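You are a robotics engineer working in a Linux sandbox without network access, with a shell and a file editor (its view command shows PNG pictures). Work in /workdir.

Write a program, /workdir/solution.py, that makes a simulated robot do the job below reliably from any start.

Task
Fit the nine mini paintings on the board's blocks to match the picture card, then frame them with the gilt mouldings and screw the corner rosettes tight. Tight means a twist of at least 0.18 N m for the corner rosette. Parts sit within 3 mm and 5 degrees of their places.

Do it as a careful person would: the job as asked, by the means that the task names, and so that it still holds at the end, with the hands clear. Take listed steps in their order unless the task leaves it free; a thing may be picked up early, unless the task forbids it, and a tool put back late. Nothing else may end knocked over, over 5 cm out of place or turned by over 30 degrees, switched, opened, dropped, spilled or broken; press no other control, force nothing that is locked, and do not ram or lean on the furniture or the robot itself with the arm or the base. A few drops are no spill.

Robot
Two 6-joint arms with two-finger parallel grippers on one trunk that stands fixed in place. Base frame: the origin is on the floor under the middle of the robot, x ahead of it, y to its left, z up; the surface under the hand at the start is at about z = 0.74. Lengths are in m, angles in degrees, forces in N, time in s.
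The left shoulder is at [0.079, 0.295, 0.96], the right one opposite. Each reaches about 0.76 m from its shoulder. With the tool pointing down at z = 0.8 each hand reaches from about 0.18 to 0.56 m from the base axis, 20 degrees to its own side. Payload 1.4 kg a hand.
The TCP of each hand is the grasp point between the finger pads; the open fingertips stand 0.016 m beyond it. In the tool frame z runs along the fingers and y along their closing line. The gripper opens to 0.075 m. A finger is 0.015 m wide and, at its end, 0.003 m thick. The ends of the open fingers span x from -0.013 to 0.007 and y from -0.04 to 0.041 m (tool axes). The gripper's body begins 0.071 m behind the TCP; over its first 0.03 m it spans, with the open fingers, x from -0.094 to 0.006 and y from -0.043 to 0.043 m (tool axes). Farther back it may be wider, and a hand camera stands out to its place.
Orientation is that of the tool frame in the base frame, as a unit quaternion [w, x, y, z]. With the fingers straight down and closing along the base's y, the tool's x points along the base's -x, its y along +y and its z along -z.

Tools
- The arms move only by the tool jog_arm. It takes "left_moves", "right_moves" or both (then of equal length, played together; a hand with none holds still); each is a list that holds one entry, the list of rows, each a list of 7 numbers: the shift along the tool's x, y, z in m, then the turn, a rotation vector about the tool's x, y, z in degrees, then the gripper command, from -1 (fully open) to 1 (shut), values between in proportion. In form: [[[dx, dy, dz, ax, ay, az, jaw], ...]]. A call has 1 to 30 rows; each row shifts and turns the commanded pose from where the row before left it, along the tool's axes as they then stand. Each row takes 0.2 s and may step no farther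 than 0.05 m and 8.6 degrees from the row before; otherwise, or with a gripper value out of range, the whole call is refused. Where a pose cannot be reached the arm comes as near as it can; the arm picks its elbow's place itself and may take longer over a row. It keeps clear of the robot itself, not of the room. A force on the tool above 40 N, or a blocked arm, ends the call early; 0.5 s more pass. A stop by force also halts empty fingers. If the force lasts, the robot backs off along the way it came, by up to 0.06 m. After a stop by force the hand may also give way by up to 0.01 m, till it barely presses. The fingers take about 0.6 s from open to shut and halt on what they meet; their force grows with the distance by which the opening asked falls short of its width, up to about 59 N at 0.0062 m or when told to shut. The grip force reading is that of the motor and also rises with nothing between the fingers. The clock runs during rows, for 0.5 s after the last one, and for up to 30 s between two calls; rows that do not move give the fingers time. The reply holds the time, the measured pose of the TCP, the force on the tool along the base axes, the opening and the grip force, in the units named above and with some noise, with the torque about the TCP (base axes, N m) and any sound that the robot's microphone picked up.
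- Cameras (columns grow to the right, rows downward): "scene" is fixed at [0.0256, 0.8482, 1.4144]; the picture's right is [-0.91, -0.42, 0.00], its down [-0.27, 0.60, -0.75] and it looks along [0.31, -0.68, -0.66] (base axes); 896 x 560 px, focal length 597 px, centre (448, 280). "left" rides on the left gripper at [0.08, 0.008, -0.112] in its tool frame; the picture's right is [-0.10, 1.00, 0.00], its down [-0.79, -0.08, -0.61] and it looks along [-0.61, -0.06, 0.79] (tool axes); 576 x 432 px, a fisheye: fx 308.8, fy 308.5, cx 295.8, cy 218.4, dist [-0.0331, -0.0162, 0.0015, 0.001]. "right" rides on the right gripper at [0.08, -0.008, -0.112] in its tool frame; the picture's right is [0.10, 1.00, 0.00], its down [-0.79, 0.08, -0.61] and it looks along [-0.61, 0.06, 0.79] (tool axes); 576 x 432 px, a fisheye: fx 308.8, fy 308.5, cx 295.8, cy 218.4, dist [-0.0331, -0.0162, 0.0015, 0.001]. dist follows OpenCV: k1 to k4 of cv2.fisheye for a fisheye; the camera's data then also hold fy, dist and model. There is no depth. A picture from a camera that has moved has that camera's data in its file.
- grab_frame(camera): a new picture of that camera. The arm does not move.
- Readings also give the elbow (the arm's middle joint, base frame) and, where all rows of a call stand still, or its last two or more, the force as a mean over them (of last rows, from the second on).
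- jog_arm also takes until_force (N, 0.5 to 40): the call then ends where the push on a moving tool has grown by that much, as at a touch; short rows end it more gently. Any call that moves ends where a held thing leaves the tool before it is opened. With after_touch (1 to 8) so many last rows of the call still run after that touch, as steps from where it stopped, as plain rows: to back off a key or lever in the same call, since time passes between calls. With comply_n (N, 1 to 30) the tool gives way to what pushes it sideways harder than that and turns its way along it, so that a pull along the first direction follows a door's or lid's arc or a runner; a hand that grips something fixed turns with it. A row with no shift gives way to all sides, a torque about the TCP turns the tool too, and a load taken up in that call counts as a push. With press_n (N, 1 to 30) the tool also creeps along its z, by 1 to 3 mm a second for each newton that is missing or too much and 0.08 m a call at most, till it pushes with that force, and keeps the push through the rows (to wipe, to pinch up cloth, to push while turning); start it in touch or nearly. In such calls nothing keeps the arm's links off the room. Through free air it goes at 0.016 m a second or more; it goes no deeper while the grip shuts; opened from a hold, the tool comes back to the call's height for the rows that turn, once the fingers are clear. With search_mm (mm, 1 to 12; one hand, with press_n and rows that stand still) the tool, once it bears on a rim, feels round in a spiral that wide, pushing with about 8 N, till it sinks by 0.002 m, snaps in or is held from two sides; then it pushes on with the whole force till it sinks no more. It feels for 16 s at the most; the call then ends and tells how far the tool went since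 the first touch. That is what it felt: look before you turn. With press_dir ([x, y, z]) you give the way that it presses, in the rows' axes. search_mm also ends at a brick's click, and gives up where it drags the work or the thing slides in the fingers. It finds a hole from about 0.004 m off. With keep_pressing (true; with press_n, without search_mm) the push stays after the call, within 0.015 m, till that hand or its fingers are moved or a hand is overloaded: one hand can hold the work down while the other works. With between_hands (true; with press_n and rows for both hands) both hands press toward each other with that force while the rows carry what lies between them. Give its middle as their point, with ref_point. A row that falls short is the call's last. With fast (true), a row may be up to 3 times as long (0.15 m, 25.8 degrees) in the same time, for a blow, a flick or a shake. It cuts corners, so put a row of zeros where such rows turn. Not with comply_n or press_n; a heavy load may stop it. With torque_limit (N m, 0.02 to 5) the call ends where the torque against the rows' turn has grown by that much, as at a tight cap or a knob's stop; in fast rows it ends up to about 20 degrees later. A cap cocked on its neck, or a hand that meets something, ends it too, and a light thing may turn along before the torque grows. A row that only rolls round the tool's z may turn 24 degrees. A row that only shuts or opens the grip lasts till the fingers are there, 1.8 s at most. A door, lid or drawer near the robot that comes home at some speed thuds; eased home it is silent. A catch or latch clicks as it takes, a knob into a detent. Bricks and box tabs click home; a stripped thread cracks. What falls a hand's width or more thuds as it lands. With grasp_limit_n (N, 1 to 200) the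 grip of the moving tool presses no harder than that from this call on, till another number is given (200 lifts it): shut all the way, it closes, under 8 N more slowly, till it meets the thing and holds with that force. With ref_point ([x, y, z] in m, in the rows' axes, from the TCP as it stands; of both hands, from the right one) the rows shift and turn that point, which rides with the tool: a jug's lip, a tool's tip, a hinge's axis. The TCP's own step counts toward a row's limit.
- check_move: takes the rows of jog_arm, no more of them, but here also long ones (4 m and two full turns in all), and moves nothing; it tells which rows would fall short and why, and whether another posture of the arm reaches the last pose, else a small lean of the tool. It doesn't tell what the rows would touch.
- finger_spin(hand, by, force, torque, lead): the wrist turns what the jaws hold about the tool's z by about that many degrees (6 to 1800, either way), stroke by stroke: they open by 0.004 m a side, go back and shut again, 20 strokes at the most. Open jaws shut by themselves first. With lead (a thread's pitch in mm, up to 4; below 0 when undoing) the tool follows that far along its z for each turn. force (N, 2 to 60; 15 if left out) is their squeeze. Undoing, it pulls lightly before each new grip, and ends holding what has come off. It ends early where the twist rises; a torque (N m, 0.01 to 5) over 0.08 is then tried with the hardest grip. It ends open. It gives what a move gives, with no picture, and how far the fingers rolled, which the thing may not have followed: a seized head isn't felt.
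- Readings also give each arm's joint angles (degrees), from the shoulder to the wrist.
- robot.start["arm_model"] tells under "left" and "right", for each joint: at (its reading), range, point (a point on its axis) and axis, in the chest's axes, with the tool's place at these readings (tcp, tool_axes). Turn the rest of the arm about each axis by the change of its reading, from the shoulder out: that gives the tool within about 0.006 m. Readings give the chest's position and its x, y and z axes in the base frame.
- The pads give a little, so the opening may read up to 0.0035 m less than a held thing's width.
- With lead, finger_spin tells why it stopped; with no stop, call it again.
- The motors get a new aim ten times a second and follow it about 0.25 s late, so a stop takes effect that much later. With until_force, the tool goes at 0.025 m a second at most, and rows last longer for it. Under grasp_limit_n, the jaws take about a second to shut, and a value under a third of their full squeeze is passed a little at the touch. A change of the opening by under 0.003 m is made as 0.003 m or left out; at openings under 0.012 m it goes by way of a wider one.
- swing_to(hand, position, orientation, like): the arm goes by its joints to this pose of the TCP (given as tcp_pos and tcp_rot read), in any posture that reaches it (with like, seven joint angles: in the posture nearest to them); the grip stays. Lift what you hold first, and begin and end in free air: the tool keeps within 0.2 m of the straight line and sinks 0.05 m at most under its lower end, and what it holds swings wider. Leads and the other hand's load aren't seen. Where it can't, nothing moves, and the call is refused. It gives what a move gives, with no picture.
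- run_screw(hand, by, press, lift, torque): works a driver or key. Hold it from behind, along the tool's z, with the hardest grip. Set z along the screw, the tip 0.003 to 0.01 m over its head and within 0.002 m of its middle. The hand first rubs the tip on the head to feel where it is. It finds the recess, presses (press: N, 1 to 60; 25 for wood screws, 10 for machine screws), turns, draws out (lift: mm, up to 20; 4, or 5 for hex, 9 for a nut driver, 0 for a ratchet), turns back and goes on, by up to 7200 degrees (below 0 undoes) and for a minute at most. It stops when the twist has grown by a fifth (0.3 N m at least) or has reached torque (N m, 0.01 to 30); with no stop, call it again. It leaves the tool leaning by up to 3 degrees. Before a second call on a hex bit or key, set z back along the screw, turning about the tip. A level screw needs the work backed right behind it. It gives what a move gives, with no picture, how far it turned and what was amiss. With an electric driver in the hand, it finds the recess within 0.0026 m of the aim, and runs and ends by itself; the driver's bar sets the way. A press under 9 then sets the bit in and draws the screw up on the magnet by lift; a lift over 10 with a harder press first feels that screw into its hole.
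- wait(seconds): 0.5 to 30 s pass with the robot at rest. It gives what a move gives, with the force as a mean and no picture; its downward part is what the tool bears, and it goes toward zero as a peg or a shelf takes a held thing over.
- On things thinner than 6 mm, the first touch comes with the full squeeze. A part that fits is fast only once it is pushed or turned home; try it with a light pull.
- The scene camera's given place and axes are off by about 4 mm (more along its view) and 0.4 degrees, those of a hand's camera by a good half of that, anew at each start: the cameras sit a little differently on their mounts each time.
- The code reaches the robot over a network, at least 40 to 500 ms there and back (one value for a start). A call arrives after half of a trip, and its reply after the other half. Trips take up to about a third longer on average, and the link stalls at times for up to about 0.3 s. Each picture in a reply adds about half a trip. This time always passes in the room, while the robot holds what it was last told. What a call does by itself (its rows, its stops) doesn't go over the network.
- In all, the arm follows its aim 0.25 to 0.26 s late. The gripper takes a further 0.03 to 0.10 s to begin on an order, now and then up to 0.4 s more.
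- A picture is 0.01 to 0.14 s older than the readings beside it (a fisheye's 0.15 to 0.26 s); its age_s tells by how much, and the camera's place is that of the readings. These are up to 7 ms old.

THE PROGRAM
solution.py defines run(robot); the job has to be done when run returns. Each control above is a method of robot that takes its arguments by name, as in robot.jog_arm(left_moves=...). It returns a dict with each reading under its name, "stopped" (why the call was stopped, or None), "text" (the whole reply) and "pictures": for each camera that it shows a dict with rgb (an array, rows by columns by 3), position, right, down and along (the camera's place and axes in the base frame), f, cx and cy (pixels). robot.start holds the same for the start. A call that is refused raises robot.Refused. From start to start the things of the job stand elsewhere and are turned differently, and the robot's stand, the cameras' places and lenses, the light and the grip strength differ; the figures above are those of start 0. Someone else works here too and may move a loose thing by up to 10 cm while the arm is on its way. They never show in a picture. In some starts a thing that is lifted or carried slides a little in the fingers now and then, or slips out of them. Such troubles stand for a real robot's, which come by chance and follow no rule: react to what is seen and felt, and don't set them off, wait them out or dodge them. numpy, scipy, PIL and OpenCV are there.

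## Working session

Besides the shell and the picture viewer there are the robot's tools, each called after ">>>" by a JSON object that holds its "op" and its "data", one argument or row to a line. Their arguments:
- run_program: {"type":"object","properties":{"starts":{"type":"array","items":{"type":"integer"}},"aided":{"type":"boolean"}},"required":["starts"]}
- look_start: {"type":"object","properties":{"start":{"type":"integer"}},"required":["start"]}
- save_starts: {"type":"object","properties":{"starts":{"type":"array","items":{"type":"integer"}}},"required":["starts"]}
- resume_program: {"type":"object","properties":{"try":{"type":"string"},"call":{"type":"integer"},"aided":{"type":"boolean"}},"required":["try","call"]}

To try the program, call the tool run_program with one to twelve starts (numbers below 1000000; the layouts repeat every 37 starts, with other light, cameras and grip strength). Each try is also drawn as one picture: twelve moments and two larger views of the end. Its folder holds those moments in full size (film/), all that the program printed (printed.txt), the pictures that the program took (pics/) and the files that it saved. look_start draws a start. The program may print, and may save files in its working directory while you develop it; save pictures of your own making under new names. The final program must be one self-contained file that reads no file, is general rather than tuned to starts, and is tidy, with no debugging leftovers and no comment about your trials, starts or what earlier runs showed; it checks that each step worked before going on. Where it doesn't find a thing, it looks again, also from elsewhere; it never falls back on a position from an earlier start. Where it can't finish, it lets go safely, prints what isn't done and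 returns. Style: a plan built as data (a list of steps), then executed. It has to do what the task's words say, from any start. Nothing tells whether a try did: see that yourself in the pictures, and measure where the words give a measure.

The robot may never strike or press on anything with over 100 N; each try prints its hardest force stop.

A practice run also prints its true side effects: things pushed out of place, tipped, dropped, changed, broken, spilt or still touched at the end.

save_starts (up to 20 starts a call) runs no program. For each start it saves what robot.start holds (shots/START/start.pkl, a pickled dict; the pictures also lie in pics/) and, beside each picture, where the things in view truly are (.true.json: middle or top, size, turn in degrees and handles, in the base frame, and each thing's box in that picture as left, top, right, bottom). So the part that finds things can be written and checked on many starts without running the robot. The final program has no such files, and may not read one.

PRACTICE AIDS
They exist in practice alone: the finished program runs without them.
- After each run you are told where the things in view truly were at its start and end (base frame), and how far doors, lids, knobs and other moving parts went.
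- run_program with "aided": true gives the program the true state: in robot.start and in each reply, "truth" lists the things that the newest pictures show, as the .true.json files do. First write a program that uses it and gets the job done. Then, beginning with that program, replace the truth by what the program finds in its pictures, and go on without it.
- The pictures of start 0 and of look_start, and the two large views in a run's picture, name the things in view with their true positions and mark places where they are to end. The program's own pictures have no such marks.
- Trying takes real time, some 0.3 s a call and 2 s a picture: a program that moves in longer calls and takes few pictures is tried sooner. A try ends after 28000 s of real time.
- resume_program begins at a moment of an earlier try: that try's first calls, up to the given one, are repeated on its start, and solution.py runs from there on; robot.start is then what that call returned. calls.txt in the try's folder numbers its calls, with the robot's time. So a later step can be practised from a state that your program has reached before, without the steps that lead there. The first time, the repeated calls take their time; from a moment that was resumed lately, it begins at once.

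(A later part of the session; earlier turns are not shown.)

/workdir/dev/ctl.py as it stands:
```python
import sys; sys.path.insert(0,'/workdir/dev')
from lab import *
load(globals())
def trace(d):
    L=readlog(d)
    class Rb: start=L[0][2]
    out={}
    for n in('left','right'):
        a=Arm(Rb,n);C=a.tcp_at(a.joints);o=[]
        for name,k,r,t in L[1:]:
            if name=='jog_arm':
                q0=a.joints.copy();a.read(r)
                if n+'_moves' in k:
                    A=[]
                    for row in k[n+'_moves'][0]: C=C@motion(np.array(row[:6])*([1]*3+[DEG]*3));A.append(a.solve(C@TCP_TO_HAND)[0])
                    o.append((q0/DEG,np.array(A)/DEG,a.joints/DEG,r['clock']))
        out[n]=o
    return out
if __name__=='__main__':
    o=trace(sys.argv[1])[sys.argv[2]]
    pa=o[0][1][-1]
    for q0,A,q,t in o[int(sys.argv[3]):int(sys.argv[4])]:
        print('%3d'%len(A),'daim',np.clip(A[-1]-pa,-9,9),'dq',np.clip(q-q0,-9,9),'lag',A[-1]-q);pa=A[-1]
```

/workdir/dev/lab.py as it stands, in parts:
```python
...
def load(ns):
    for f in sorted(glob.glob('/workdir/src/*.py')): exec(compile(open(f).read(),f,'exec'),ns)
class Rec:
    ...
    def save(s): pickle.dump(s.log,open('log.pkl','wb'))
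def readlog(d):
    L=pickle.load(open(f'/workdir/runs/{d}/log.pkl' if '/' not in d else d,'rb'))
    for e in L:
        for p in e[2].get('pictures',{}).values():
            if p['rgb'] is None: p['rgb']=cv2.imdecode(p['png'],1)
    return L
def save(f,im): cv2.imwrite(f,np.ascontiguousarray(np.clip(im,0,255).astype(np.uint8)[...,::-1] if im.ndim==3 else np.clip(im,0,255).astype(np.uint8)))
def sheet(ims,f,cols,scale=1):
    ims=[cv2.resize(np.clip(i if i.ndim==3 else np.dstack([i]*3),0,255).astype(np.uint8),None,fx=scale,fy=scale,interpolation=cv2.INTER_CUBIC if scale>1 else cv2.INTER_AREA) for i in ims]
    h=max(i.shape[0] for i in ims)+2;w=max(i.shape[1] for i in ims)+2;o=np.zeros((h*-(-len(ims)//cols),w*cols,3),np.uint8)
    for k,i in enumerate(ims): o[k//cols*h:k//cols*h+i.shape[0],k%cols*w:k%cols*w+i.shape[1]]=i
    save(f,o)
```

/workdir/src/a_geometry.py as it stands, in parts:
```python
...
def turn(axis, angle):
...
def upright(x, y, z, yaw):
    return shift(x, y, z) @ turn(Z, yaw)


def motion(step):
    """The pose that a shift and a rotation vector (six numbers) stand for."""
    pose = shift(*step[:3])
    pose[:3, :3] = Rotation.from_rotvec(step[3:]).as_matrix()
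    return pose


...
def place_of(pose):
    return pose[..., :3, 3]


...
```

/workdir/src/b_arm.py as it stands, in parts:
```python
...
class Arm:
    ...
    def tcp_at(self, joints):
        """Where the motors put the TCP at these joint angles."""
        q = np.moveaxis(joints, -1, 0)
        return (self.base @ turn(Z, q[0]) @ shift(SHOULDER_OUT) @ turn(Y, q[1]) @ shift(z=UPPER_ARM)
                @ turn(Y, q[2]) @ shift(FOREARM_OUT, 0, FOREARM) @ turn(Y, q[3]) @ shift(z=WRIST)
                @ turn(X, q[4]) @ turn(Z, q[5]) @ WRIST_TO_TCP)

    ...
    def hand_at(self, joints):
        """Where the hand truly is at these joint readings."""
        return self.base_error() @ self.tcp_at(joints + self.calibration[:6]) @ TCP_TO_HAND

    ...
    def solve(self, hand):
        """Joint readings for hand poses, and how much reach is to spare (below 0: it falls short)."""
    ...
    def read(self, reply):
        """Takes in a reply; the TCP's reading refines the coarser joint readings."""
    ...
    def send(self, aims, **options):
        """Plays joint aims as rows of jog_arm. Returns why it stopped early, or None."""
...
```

```bash
cd /workdir; cat > solution.py <<'E'
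import sys; sys.path.insert(0,'/workdir/dev')
from lab import *
load(globals())
def H(x,y,z,h,t): return upright(x,y,z,h*DEG)@turn(Y,-t*DEG)
def run(robot):
    R=Rec(robot);t0=time.time()
    try:
        a=Arm(R,'left');G=H(.38,.12,.83,-20,10);a.go(G);q=a.solve(G)[0]
        a.send(np.array([q]*2))
        for i in range(6): a.send(np.array([q]))
        for i in range(4): a.read(R.wait(seconds=1))
        for i in range(3): a.send(np.array([q]*10))
        for s in list(range(1,13))+list(range(11,-13,-1))+list(range(-11,1)): a.send(np.array([q+s*FRICTION_LAG/4]))
        for k in range(6):
            a.send(np.array([q+FRICTION_LAG*A*(-1)**i for i,A in enumerate(np.repeat(np.linspace(2,.2,10),1))]+[q]))
        for k in range(6):
            a.send(np.array([q+FRICTION_LAG*A*(-1)**(i//2) for i,A in enumerate(np.repeat(np.linspace(1.6,.4,10),2))]+[q]))
    finally:
        R.save()
E
cat > dev/ctl2.py <<'E'
from ctl import *
L=readlog(sys.argv[1])
class Rb: start=L[0][2]
a=Arm(Rb,'left');C=a.tcp_at(a.joints);ref=None
for name,k,r,t in L[1:]:
    a.read(r)
    for row in k.get('left_moves',[[]])[0]: C=C@motion(np.array(row[:6])*([1]*3+[DEG]*3))
    A=a.solve(C@TCP_TO_HAND)[0]
    if ref is None: ref=a.solve(upright(.38,.12,.83,-20*DEG)@turn(Y,-10*DEG))[0]
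    print(name[0],len(k.get('left_moves',[[]])[0]),'%.2f'%((A-ref)[1]/FRICTION_LAG[1]),(a.joints-ref)/DEG,((place_of(a.hand)-place_of(a.hand_at(ref)))*1e3).round(1))
E
```

```text
(no output)
```

>>> {"op": "run_program", "data": {
  "starts": [1]
}}

```text
start 1: the program ran to its end; ended at 118 s after 75 calls; force stops 0; side effects: none; picture: runs/013_start1/film.png
truly, at the start (base frame, m): mounting board middle [0.345, 0.066, 0.757], turned -89.0 degrees; mini painting middle [0.526, 0.31, 0.746], turned -119.0 degrees; mini painting middle [0.25, 0.308, 0.746], turned 29.0 degrees; mini painting middle [0.553, 0.169, 0.746], turned -113.0 degrees; mini painting middle [0.604, 0.531, 0.746], turned -139.0 degrees; mini painting middle [0.25, 0.518, 0.746], turned -93.0 degrees; mini painting middle [0.568, 0.419, 0.746], turned -44.0 degrees; mini painting middle [0.372, 0.267, 0.746], turned 171.0 degrees; mini painting middle [0.541, 0.067, 0.746], turned -176.0 degrees; mini painting middle [0.339, 0.363, 0.746], turned 34.0 degrees; gilt moulding middle [0.38, -0.09, 0.747], turned 0.0 degrees; gilt moulding middle [0.42, -0.146, 0.747], turned 176.0 degrees; gilt moulding middle [0.331, -0.231, 0.747], turned -14.0 degrees; gilt moulding middle [0.361, -0.444, 0.747], turned 169.0 degrees; corner rosette middle [0.244, -0.364, 0.746], turned 175.0 degrees; corner rosette middle [0.216, -0.134, 0.746], turned -70.0 degrees
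truly, at the end (base frame, m): mounting board middle [0.345, 0.066, 0.757], turned -89.0 degrees; mini painting middle [0.526, 0.31, 0.746], turned -119.0 degrees; mini painting middle [0.25, 0.308, 0.746], turned 29.0 degrees; mini painting middle [0.553, 0.169, 0.746], turned -113.0 degrees; mini painting middle [0.604, 0.531, 0.746], turned -139.0 degrees; mini painting middle [0.25, 0.518, 0.746], turned -93.0 degrees; mini painting middle [0.568, 0.419, 0.746], turned -44.0 degrees; mini painting middle [0.372, 0.267, 0.746], turned 171.0 degrees; mini painting middle [0.541, 0.067, 0.746], turned -176.0 degrees; mini painting middle [0.339, 0.363, 0.746], turned 34.0 degrees; gilt moulding middle [0.38, -0.09, 0.747], turned 0.0 degrees; gilt moulding middle [0.42, -0.146, 0.747], turned 176.0 degrees; gilt moulding middle [0.331, -0.231, 0.747], turned -14.0 degrees; gilt moulding middle [0.361, -0.444, 0.747], turned 169.0 degrees; corner rosette middle [0.244, -0.364, 0.746], turned 175.0 degrees; corner rosette middle [0.216, -0.134, 0.746], turned -70.0 degrees
```

```bash
cd /workdir; python3 dev/ctl2.py 013_start1 | sed 's/  */ /g'
```

```text
j 4 1.00 [-0.05 -0.31 0.65 -0.32 0.05 0.05] [-2. 0.6 -0.7]
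j 2 -0.00 [ 0.06 -0.36 0.66 -0.33 0.08 0.04] [-1.6 1. -0.4]
j 1 -0.00 [ 0.06 -0.34 0.62 -0.3 0.08 0.04] [-1.5 1. -0.4]
j 1 -0.00 [ 0.05 -0.33 0.61 -0.31 0.08 0.04] [-1.5 0.9 -0.4]
j 1 -0.00 [ 0.05 -0.33 0.61 -0.31 0.08 0.04] [-1.5 0.9 -0.4]
j 1 -0.00 [ 0.05 -0.33 0.61 -0.31 0.08 0.04] [-1.5 0.9 -0.4]
j 1 -0.00 [ 0.03 -0.32 0.57 -0.29 0.09 0.03] [-1.4 0.7 -0.3]
j 1 -0.00 [ 0.03 -0.32 0.57 -0.29 0.09 0.03] [-1.4 0.7 -0.3]
w 0 -0.00 [ 0.03 -0.31 0.56 -0.3 0.09 0.03] [-1.3 0.6 -0.3]
w 0 -0.00 [ 0.03 -0.31 0.56 -0.3 0.09 0.03] [-1.3 0.6 -0.3]
w 0 -0.00 [ 0.03 -0.32 0.55 -0.3 0.09 0.03] [-1.3 0.6 -0.2]
w 0 -0.00 [ 0.02 -0.32 0.54 -0.3 0.09 0.03] [-1.3 0.6 -0.2]
j 10 -0.00 [ 0.03 -0.29 0.49 -0.28 0.09 0.03] [-1.1 0.5 -0.2]
j 10 -0.00 [ 0.02 -0.3 0.48 -0.28 0.09 0.03] [-1. 0.4 -0.1]
j 10 -0.00 [ 0.03 -0.29 0.47 -0.29 0.09 0.03] [-0.9 0.4 -0.1]
j 1 0.25 [-0.05 -0.28 0.44 -0.04 -0.01 0.04] [-1.8 0.8 -0.1]
j 1 0.50 [ 0.16 -0.18 0.44 -0.03 0.19 0.13] [-1.8 1.6 -0.7]
j 1 0.75 [ 0.11 -0.18 0.46 -0.12 0.16 0.06] [-1.7 1.2 -0.8]
j 1 1.00 [0.02 0.3 0.46 0.1 0.15 0.06] [-3.7 1.8 -3.6]
j 1 1.25 [0.1 0.32 0.48 0.09 0.17 0.11] [-3.6 2.2 -3.8]
j 1 1.50 [0.13 0.51 0.55 0.18 0.19 0.26] [-4.7 3.1 -5.2]
j 1 1.75 [0.14 0.89 0.52 0.76 0.38 0.25] [-7.9 4.2 -7.3]
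j 1 2.00 [0.16 0.85 0.64 0.55 0.37 0.22] [-7.6 4.2 -7.5]
j 1 2.25 [0.05 0.89 1.37 0.22 0.39 0.43] [-10.8 5.3 -10.5]
j 1 2.50 [0.16 0.93 1.36 0.26 0.39 0.43] [-10.6 6. -10.8]
j 1 2.75 [0.26 1.25 1.39 0.49 0.76 0.77] [-12.6 6.8 -12.7]
j 1 3.00 [0.26 1.32 1.37 0.5 0.78 0.73] [-12.8 6.7 -13. ]
j 1 2.75 [0.3 1.42 1.37 0.51 0.78 0.75] [-12.8 7.1 -13.5]
j 1 2.50 [0.26 1.38 1.36 0.46 0.75 0.73] [-12.6 6.8 -13.3]
j 1 2.25 [0.27 1.41 1.28 0.71 0.76 0.73] [-13.2 7.1 -13.1]
j 1 2.00 [0.25 1.33 1.16 0.68 0.57 0.73] [-12. 7. -12.3]
j 1 1.75 [0.2 1.33 0.73 0.74 0.65 0.75] [-10. 5.3 -10.7]
j 1 1.50 [0.16 1.36 0.68 0.67 0.58 0.63] [ -9.5 4.9 -10.6]
j 1 1.25 [0.3 1.29 0.66 0.5 0.65 0.44] [ -8.4 4.8 -10.2]
j 1 1.00 [0.28 1.33 0.6 0.51 0.66 0.43] [ -8.2 4.5 -10.2]
j 1 0.75 [0.16 1.3 0.58 0.3 0.38 0.36] [ -7.1 4. -10. ]
j 1 0.50 [0.09 1.23 0.27 0.46 0.45 0.34] [-6.2 2.8 -8.4]
j 1 0.25 [0.14 1.09 0.24 0.44 0.08 0.36] [-4.9 3.8 -7.4]
j 1 -0.00 [0.16 0.94 0.21 0.22 0.15 0.06] [-3.7 2.7 -6.4]
j 1 -0.25 [ 0.12 0.56 0.07 -0.23 0.08 0.13] [-0.3 0.9 -3.7]
j 1 -0.50 [ 0.07 0.53 -0.11 0. 0.09 0.04] [-0.4 0.5 -2.8]
j 1 -0.75 [-0.03 0.38 -0.3 0.04 -0.27 -0.04] [ 1.1 0.2 -1.1]
j 1 -1.00 [ 0.04 0.16 -0.7 -0.09 -0.1 0. ] [ 4.2 -1.7 1.9]
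j 1 -1.25 [-0.02 0.04 -0.72 -0.2 -0.19 -0.04] [ 4.9 -2.3 2.7]
j 1 -1.50 [ 0.02 -0.02 -0.71 -0.3 -0.22 -0.38] [ 5.5 -2.5 3. ]
j 1 -1.75 [-0.1 -0.28 -0.71 -0.48 -0.48 -0.36] [ 6.7 -3.1 4.7]
j 1 -2.00 [-0.06 -0.29 -0.76 -0.42 -0.43 -0.35] [ 6.8 -3. 4.9]
j 1 -2.25 [-0.18 -0.28 -1.02 -0.41 -0.7 -0.35] [ 8.3 -3.7 5.9]
j 1 -2.50 [-0.06 -0.51 -1.13 -0.5 -0.53 -0.28] [ 9.8 -4.2 7.8]
j 1 -2.75 [-0.13 -1.04 -1.21 -0.84 -0.91 -0.65] [12.8 -5.4 11.6]
j 1 -3.00 [-0.25 -1.15 -1.29 -0.77 -0.9 -0.66] [12.7 -6.3 12.6]
j 1 -2.75 [-0.14 -1.15 -1.32 -0.71 -0.83 -0.66] [13. -5.8 12.7]
j 1 -2.50 [-0.16 -1.21 -1.25 -0.6 -0.92 -0.66] [12.3 -5.3 12.8]
j 1 -2.25 [-0.29 -1.26 -1.05 -0.65 -0.94 -0.67] [11.1 -5.6 12.2]
j 1 -2.00 [-0.27 -1.2 -1.06 -0.62 -0.94 -0.66] [11. -5.3 11.9]
j 1 -1.75 [-0.19 -1.15 -1.07 -0.28 -0.82 -0.68] [ 9.7 -4.4 11.5]
j 1 -1.50 [-0.17 -1.19 -0.85 -0.44 -0.83 -0.68] [ 9.3 -4. 10.9]
j 1 -1.25 [-0.08 -1.21 -0.82 -0.29 -0.72 -0.27] [ 8.7 -3.1 10.8]
j 1 -1.00 [-0.08 -1.15 -0.56 -0.33 -0.71 -0.28] [ 7.4 -2.4 9.4]
j 1 -0.75 [-0.11 -0.73 -0.53 0.09 -0.44 -0.26] [ 4.3 -1.8 6.6]
j 1 -0.50 [-0.1 -0.74 -0.52 0.07 -0.45 -0.26] [ 4.3 -1.7 6.6]
j 1 -0.25 [-0.08 -0.76 -0.41 0.12 -0.44 -0.26] [ 3.6 -1.2 6.3]
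j 1 -0.00 [-0.11 -0.64 -0.24 -0.02 -0.05 -0.07] [ 2.4 -2.1 4.9]
j 11 -0.00 [0.06 0.15 0.27 0.06 0.06 0.14] [-1.9 1.4 -2. ]
j 11 -0.00 [-0.07 -0.04 0.17 -0.03 0.06 0.14] [-1. -0. -0.4]
j 11 -0.00 [-0. 0.22 -0.22 0.21 -0.12 -0.08] [ 0.1 0.3 -0.5]
j 11 -0.00 [-0.12 0.35 -0.02 0.07 -0.04 0.06] [-1.2 -0. -2. ]
j 11 -0.00 [ 0.05 0.51 -0.25 0.06 0.12 0.03] [ 0.1 -0.1 -2.1]
j 11 -0.00 [ 0.09 0.2 -0.53 0.49 -0.06 0.06] [1. 0.3 0.9]
j 21 -0.00 [ 0.07 0.02 -0.31 0.2 -0.04 -0.06] [ 1.2 -0.1 1.1]
j 21 -0.00 [ 0.09 0.38 -0.25 0.2 0.05 0.02] [ 0. 0.5 -1.3]
j 21 -0.00 [-0.01 0.51 -0.56 0.16 -0.03 -0.05] [ 1.5 -0.9 -0.9]
j 21 -0.00 [ 0.09 0.43 -0.22 0.2 0.06 0.12] [-0.2 0.7 -1.7]
j 21 -0.00 [ 0.12 0.33 -0.33 0.2 -0.05 0.03] [ 0.9 0.6 -0.7]
j 21 -0.00 [-0.1 0.34 -0.63 0.38 -0.04 -0.14] [ 1.1 -1.3 0.4]
```

```bash
cd /workdir; cat > solution.py <<'E'
import sys; sys.path.insert(0,'/workdir/dev')
from lab import *
load(globals())
def H(x,y,z,h,t): return upright(x,y,z,h*DEG)@turn(Y,-t*DEG)
def run(robot):
    R=Rec(robot);t0=time.time()
    try:
        a=Arm(R,'left');G=H(.38,.12,.83,-20,10);a.go(G);q=a.solve(G)[0]
        a.send(np.array([q]*2));e=np.eye(6)*DEG
        for i in range(6): a.send(np.array([q+e[0]*1e-4*(i%2)]))
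        for i in range(8): a.send(np.array([q+e[0]*1e-2*(i%2)]))
        for i in range(8): a.send(np.array([q+e[0]*1e-1*(i%2)]))
        for k in range(2):
            for s in (1,2,3,4,5,6,7,8,4,0): a.send(np.array([q+e[0]*.1*s]))
        for k in range(2):
            for s in (6,7,8,9,10,11,12,13,14,15,-10): a.send(np.array([q+e[1]*.1*s]))
    finally:
        R.save()
E
sed -i "s#'%.2f'%((A-ref)\[1\]/FRICTION_LAG\[1\])#((A-ref)/DEG)[:2]#" dev/ctl2.py
```

```text
(no output)
```

>>> {"op": "run_program", "data": {
  "starts": [1],
  "aided": true
}}

```text
start 1: the program ran to its end; ended at 65 s after 66 calls; force stops 0; side effects: none; picture: runs/014_start1/film.png
truly, at the start (base frame, m): mounting board middle [0.345, 0.066, 0.757], turned -89.0 degrees; mini painting middle [0.526, 0.31, 0.746], turned -119.0 degrees; mini painting middle [0.25, 0.308, 0.746], turned 29.0 degrees; mini painting middle [0.553, 0.169, 0.746], turned -113.0 degrees; mini painting middle [0.604, 0.531, 0.746], turned -139.0 degrees; mini painting middle [0.25, 0.518, 0.746], turned -93.0 degrees; mini painting middle [0.568, 0.419, 0.746], turned -44.0 degrees; mini painting middle [0.372, 0.267, 0.746], turned 171.0 degrees; mini painting middle [0.541, 0.067, 0.746], turned -176.0 degrees; mini painting middle [0.339, 0.363, 0.746], turned 34.0 degrees; gilt moulding middle [0.38, -0.09, 0.747], turned 0.0 degrees; gilt moulding middle [0.42, -0.146, 0.747], turned 176.0 degrees; gilt moulding middle [0.331, -0.231, 0.747], turned -14.0 degrees; gilt moulding middle [0.361, -0.444, 0.747], turned 169.0 degrees; corner rosette middle [0.244, -0.364, 0.746], turned 175.0 degrees; corner rosette middle [0.216, -0.134, 0.746], turned -70.0 degrees
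truly, at the end (base frame, m): mounting board middle [0.345, 0.066, 0.757], turned -89.0 degrees; mini painting middle [0.526, 0.31, 0.746], turned -119.0 degrees; mini painting middle [0.25, 0.308, 0.746], turned 29.0 degrees; mini painting middle [0.553, 0.169, 0.746], turned -113.0 degrees; mini painting middle [0.604, 0.531, 0.746], turned -139.0 degrees; mini painting middle [0.25, 0.518, 0.746], turned -93.0 degrees; mini painting middle [0.568, 0.419, 0.746], turned -44.0 degrees; mini painting middle [0.372, 0.267, 0.746], turned 171.0 degrees; mini painting middle [0.541, 0.067, 0.746], turned -176.0 degrees; mini painting middle [0.339, 0.363, 0.746], turned 34.0 degrees; gilt moulding middle [0.38, -0.09, 0.747], turned 0.0 degrees; gilt moulding middle [0.42, -0.146, 0.747], turned 176.0 degrees; gilt moulding middle [0.331, -0.231, 0.747], turned -14.0 degrees; gilt moulding middle [0.361, -0.444, 0.747], turned 169.0 degrees; corner rosette middle [0.244, -0.364, 0.746], turned 175.0 degrees; corner rosette middle [0.216, -0.134, 0.746], turned -70.0 degrees
```

```bash
cd /workdir; python3 dev/ctl2.py 014_start1 | sed 's/  */ /g' | cut -c5-
```

```text
[-0.13 0.68] [ 0.06 0. 0.27 0.09 -0.02 0.04] [-1.6 1.5 -1.1]
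[-0. -0.] [ 0.09 -0.05 0.36 -0.02 -0.04 -0.05] [-1.5 1.6 -1.2]
[-0. -0.] [ 0.07 -0. 0.34 -0.02 -0.03 -0.06] [-1.6 1.4 -1.3]
[ 0. -0.] [ 0.07 -0.02 0.33 -0.01 -0.03 -0.06] [-1.6 1.4 -1.2]
[ 0. -0.] [ 0.07 0.01 0.29 0.02 -0.03 -0.06] [-1.5 1.4 -1.2]
[ 0. -0.] [ 0.06 0.01 0.29 0.02 -0.02 -0.06] [-1.5 1.3 -1.2]
[ 0. -0.] [ 0.06 0.01 0.29 0.02 -0.02 -0.06] [-1.5 1.3 -1.2]
[ 0. -0.] [ 0.06 0.01 0.29 0.02 -0.02 -0.06] [-1.5 1.3 -1.2]
[ 0. -0.] [ 0.06 0.01 0.29 0.02 -0.02 -0.06] [-1.5 1.3 -1.2]
[ 0.01 -0. ] [ 0.06 0.02 0.28 0.01 -0.03 -0.06] [-1.4 1.3 -1.2]
[ 0. -0.] [ 0.05 0.01 0.27 0.02 -0.02 -0.06] [-1.4 1.2 -1.1]
[ 0.01 -0. ] [ 0.05 0.01 0.27 0.02 -0.02 -0.06] [-1.4 1.2 -1.1]
[ 0. -0.] [ 0.05 0.01 0.27 0.02 -0.02 -0.06] [-1.4 1.2 -1.1]
[ 0.01 -0. ] [ 0.03 0.01 0.27 0.02 -0.05 -0.07] [-1.5 1.1 -1.1]
[ 0. -0.] [ 0.02 -0. 0.28 -0. -0.05 -0.07] [-1.4 1. -1.1]
[ 0.01 -0. ] [ 0.02 -0. 0.28 -0. -0.05 -0.07] [-1.4 1. -1.1]
[ 0. -0.] [ 0.02 -0.03 0.3 -0.02 -0.05 -0.07] [-1.4 1.1 -1. ]
[ 0.1 -0. ] [ 0.02 -0.03 0.3 -0.02 -0.05 -0.07] [-1.4 1.1 -1. ]
[ 0. -0.] [ 0.02 -0.04 0.3 -0.01 -0.05 -0.07] [-1.4 1.1 -0.9]
[ 0.1 -0. ] [ 0.08 -0.04 0.3 -0.01 -0.04 -0.05] [-1.2 1.4 -0.9]
[ 0. -0.] [ 0.05 -0.04 0.3 -0.01 -0.03 -0.06] [-1.3 1.2 -0.9]
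[ 0.1 -0. ] [ 0.08 -0.04 0.29 -0.02 -0.04 -0.05] [-1.1 1.4 -0.9]
[ 0. -0.] [ 0.01 -0.01 0.26 -0.01 -0.05 -0.07] [-1.3 1. -1. ]
[ 0.1 -0. ] [ 0.05 -0. 0.26 -0.01 -0.03 -0.06] [-1.2 1.1 -1. ]
[ 0.1 -0. ] [ 0.05 -0. 0.26 -0.01 -0.03 -0.06] [-1.2 1.1 -1. ]
[ 0.2 -0. ] [ 0.05 -0.09 0.29 0.02 -0.03 -0.06] [-1.3 1.2 -0.6]
[ 0.3 -0. ] [ 0.19 -0.04 0.22 0. -0.04 -0.06] [-0.5 1.8 -0.7]
[ 0.4 -0. ] [ 0.25 -0.04 0.22 -0. -0.02 0.02] [-0.3 2.1 -0.7]
[ 0.5 -0. ] [ 0.27 -0.03 0.22 -0.01 -0.03 0.03] [-0.2 2.2 -0.7]
[ 0.6 -0. ] [ 0.32 -0.01 0.07 0.23 -0.01 -0.16] [-0.3 2.4 -0.2]
[ 0.7 -0. ] [ 0.39 -0.03 0.11 0.19 -0.03 -0.14] [-0.1 2.9 -0.3]
[ 0.8 -0. ] [ 0.52 0. 0.12 0.18 -0.04 -0.14] [ 0.2 3.7 -0.5]
[ 0.4 -0. ] [ 0.43 -0.02 0.07 0.24 -0.04 -0.16] [ 0. 3.1 -0.2]
[ 0. -0.] [ 0.24 -0.03 0.08 0.32 -0.01 -0.09] [-1. 2.2 -0.2]
[ 0.1 -0. ] [ 0.23 -0.02 0.07 0.31 -0.01 -0.09] [-0.9 2.1 -0.1]
[ 0.2 -0. ] [ 0.25 -0.02 0.07 0.31 -0.01 -0.08] [-0.8 2.2 -0.1]
[ 0.3 -0. ] [ 0.29 0.05 -0.11 0.39 -0.02 -0. ] [-0.1 2.2 0.1]
[ 0.4 -0. ] [ 0.35 0.02 -0.11 0.2 -0.01 -0.05] [0.8 2.1 0.3]
[ 0.5 -0. ] [ 0.36 0.01 -0.11 0.21 -0.01 -0.04] [0.9 2.1 0.4]
[ 0.6 -0. ] [ 0.48 -0.03 -0.08 0.18 -0.02 -0.04] [1.3 2.9 0.5]
[ 0.7 -0. ] [ 0.51 -0.03 -0.08 0.18 -0.02 0.04] [1.4 3.1 0.5]
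[ 0.8 -0. ] [ 0.51 0. -0.12 0.22 -0.06 -0.24] [1.4 2.9 0.5]
[ 0.4 -0. ] [ 0.37 0.04 -0.12 0.18 -0.02 -0.25] [1. 2. 0.2]
[ 0. -0.] [ 0.22 0.02 -0.14 0.19 -0.02 -0.19] [0.7 1.2 0.4]
[0. 0.6] [ 0.02 0.03 -0.11 0.09 -0.04 -0.17] [0.2 0. 0.2]
[0. 0.7] [ 0.01 0.04 -0.11 0.08 -0.04 -0.18] [ 0.2 -0.1 0.2]
[0. 0.8] [ 0. 0.13 -0.1 -0. -0.04 -0.18] [ 0.3 -0.2 -0.4]
[0. 0.9] [ 0.08 0.8 -0.23 0.39 -0.01 -0.17] [-1.7 1.4 -3.9]
[0. 1.] [ 0.1 0.8 -0.23 0.39 -0.01 -0.16] [-1.6 1.5 -3.9]
[0. 1.1] [ 0.08 0.8 -0.23 0.39 -0.01 -0.17] [-1.7 1.4 -3.9]
[0. 1.2] [ 0.03 0.81 -0.22 0.31 -0.02 -0.18] [-1.6 1. -4. ]
[0. 1.3] [ 0.03 0.81 -0.22 0.31 -0.02 -0.18] [-1.6 1. -4. ]
[0. 1.4] [ 0.05 0.81 -0.08 0.06 -0.01 -0.18] [-1.3 1. -4.6]
[0. 1.5] [ 0.05 0.83 -0.08 0.05 -0.01 -0.18] [-1.3 1. -4.7]
[ 0. -1.] [ 0.13 -0.2 -0.05 0.09 -0.02 -0.18] [0.7 0.5 1.4]
[0. 0.6] [ 0.17 -0.03 0.05 -0.11 0.07 -0.17] [ 0.6 0.5 -0. ]
[0. 0.7] [ 0.03 0.13 0.06 -0. -0.03 -0.29] [-0.5 0.3 -1. ]
[0. 0.8] [ 0.02 0.19 0.05 -0. -0.02 -0.29] [-0.6 0.3 -1.3]
[0. 0.9] [ 0.04 0.18 0.04 0. -0.03 -0.28] [-0.5 0.4 -1.2]
[0. 1.] [ 0.12 0.51 0.04 0.17 -0.04 -0.15] [-1.5 1.7 -3.2]
[0. 1.1] [-0. 0.55 0.04 0.14 -0.04 -0.26] [-1.9 1. -3.5]
[0. 1.2] [-0.2 0.76 0. 0.23 -0.23 -0.28] [-2.8 0.7 -4.6]
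[0. 1.3] [-0.17 0.69 0.07 0.11 -0.17 -0.27] [-2.6 0.6 -4.5]
[0. 1.4] [-0.13 0.83 0. 0.11 -0.16 -0.26] [-2.3 0.7 -5. ]
[0. 1.5] [-0.04 1.14 0.01 0.09 -0.01 -0.28] [-2.9 1.1 -6.9]
[ 0. -1.] [-0.1 -0.08 0.05 -0. -0.14 -0.28] [-0.3 -0.3 0.3]
```

```bash
cd /workdir
python3 - <<'E'
import sys; sys.path.insert(0,'dev')
from lab import *
L=readlog('012_start27');ims=[r['pictures'][k['camera']]['rgb'] for n,k,r,t in L if n=='grab_frame']
L=readlog('012_start20');ims2=[r['pictures'][k['camera']]['rgb'] for n,k,r,t in L if n=='grab_frame']
sheet(ims[:8]+ims2[9:17],'tmp/m.png',4,.75)
E
```

```text
(no output)
```

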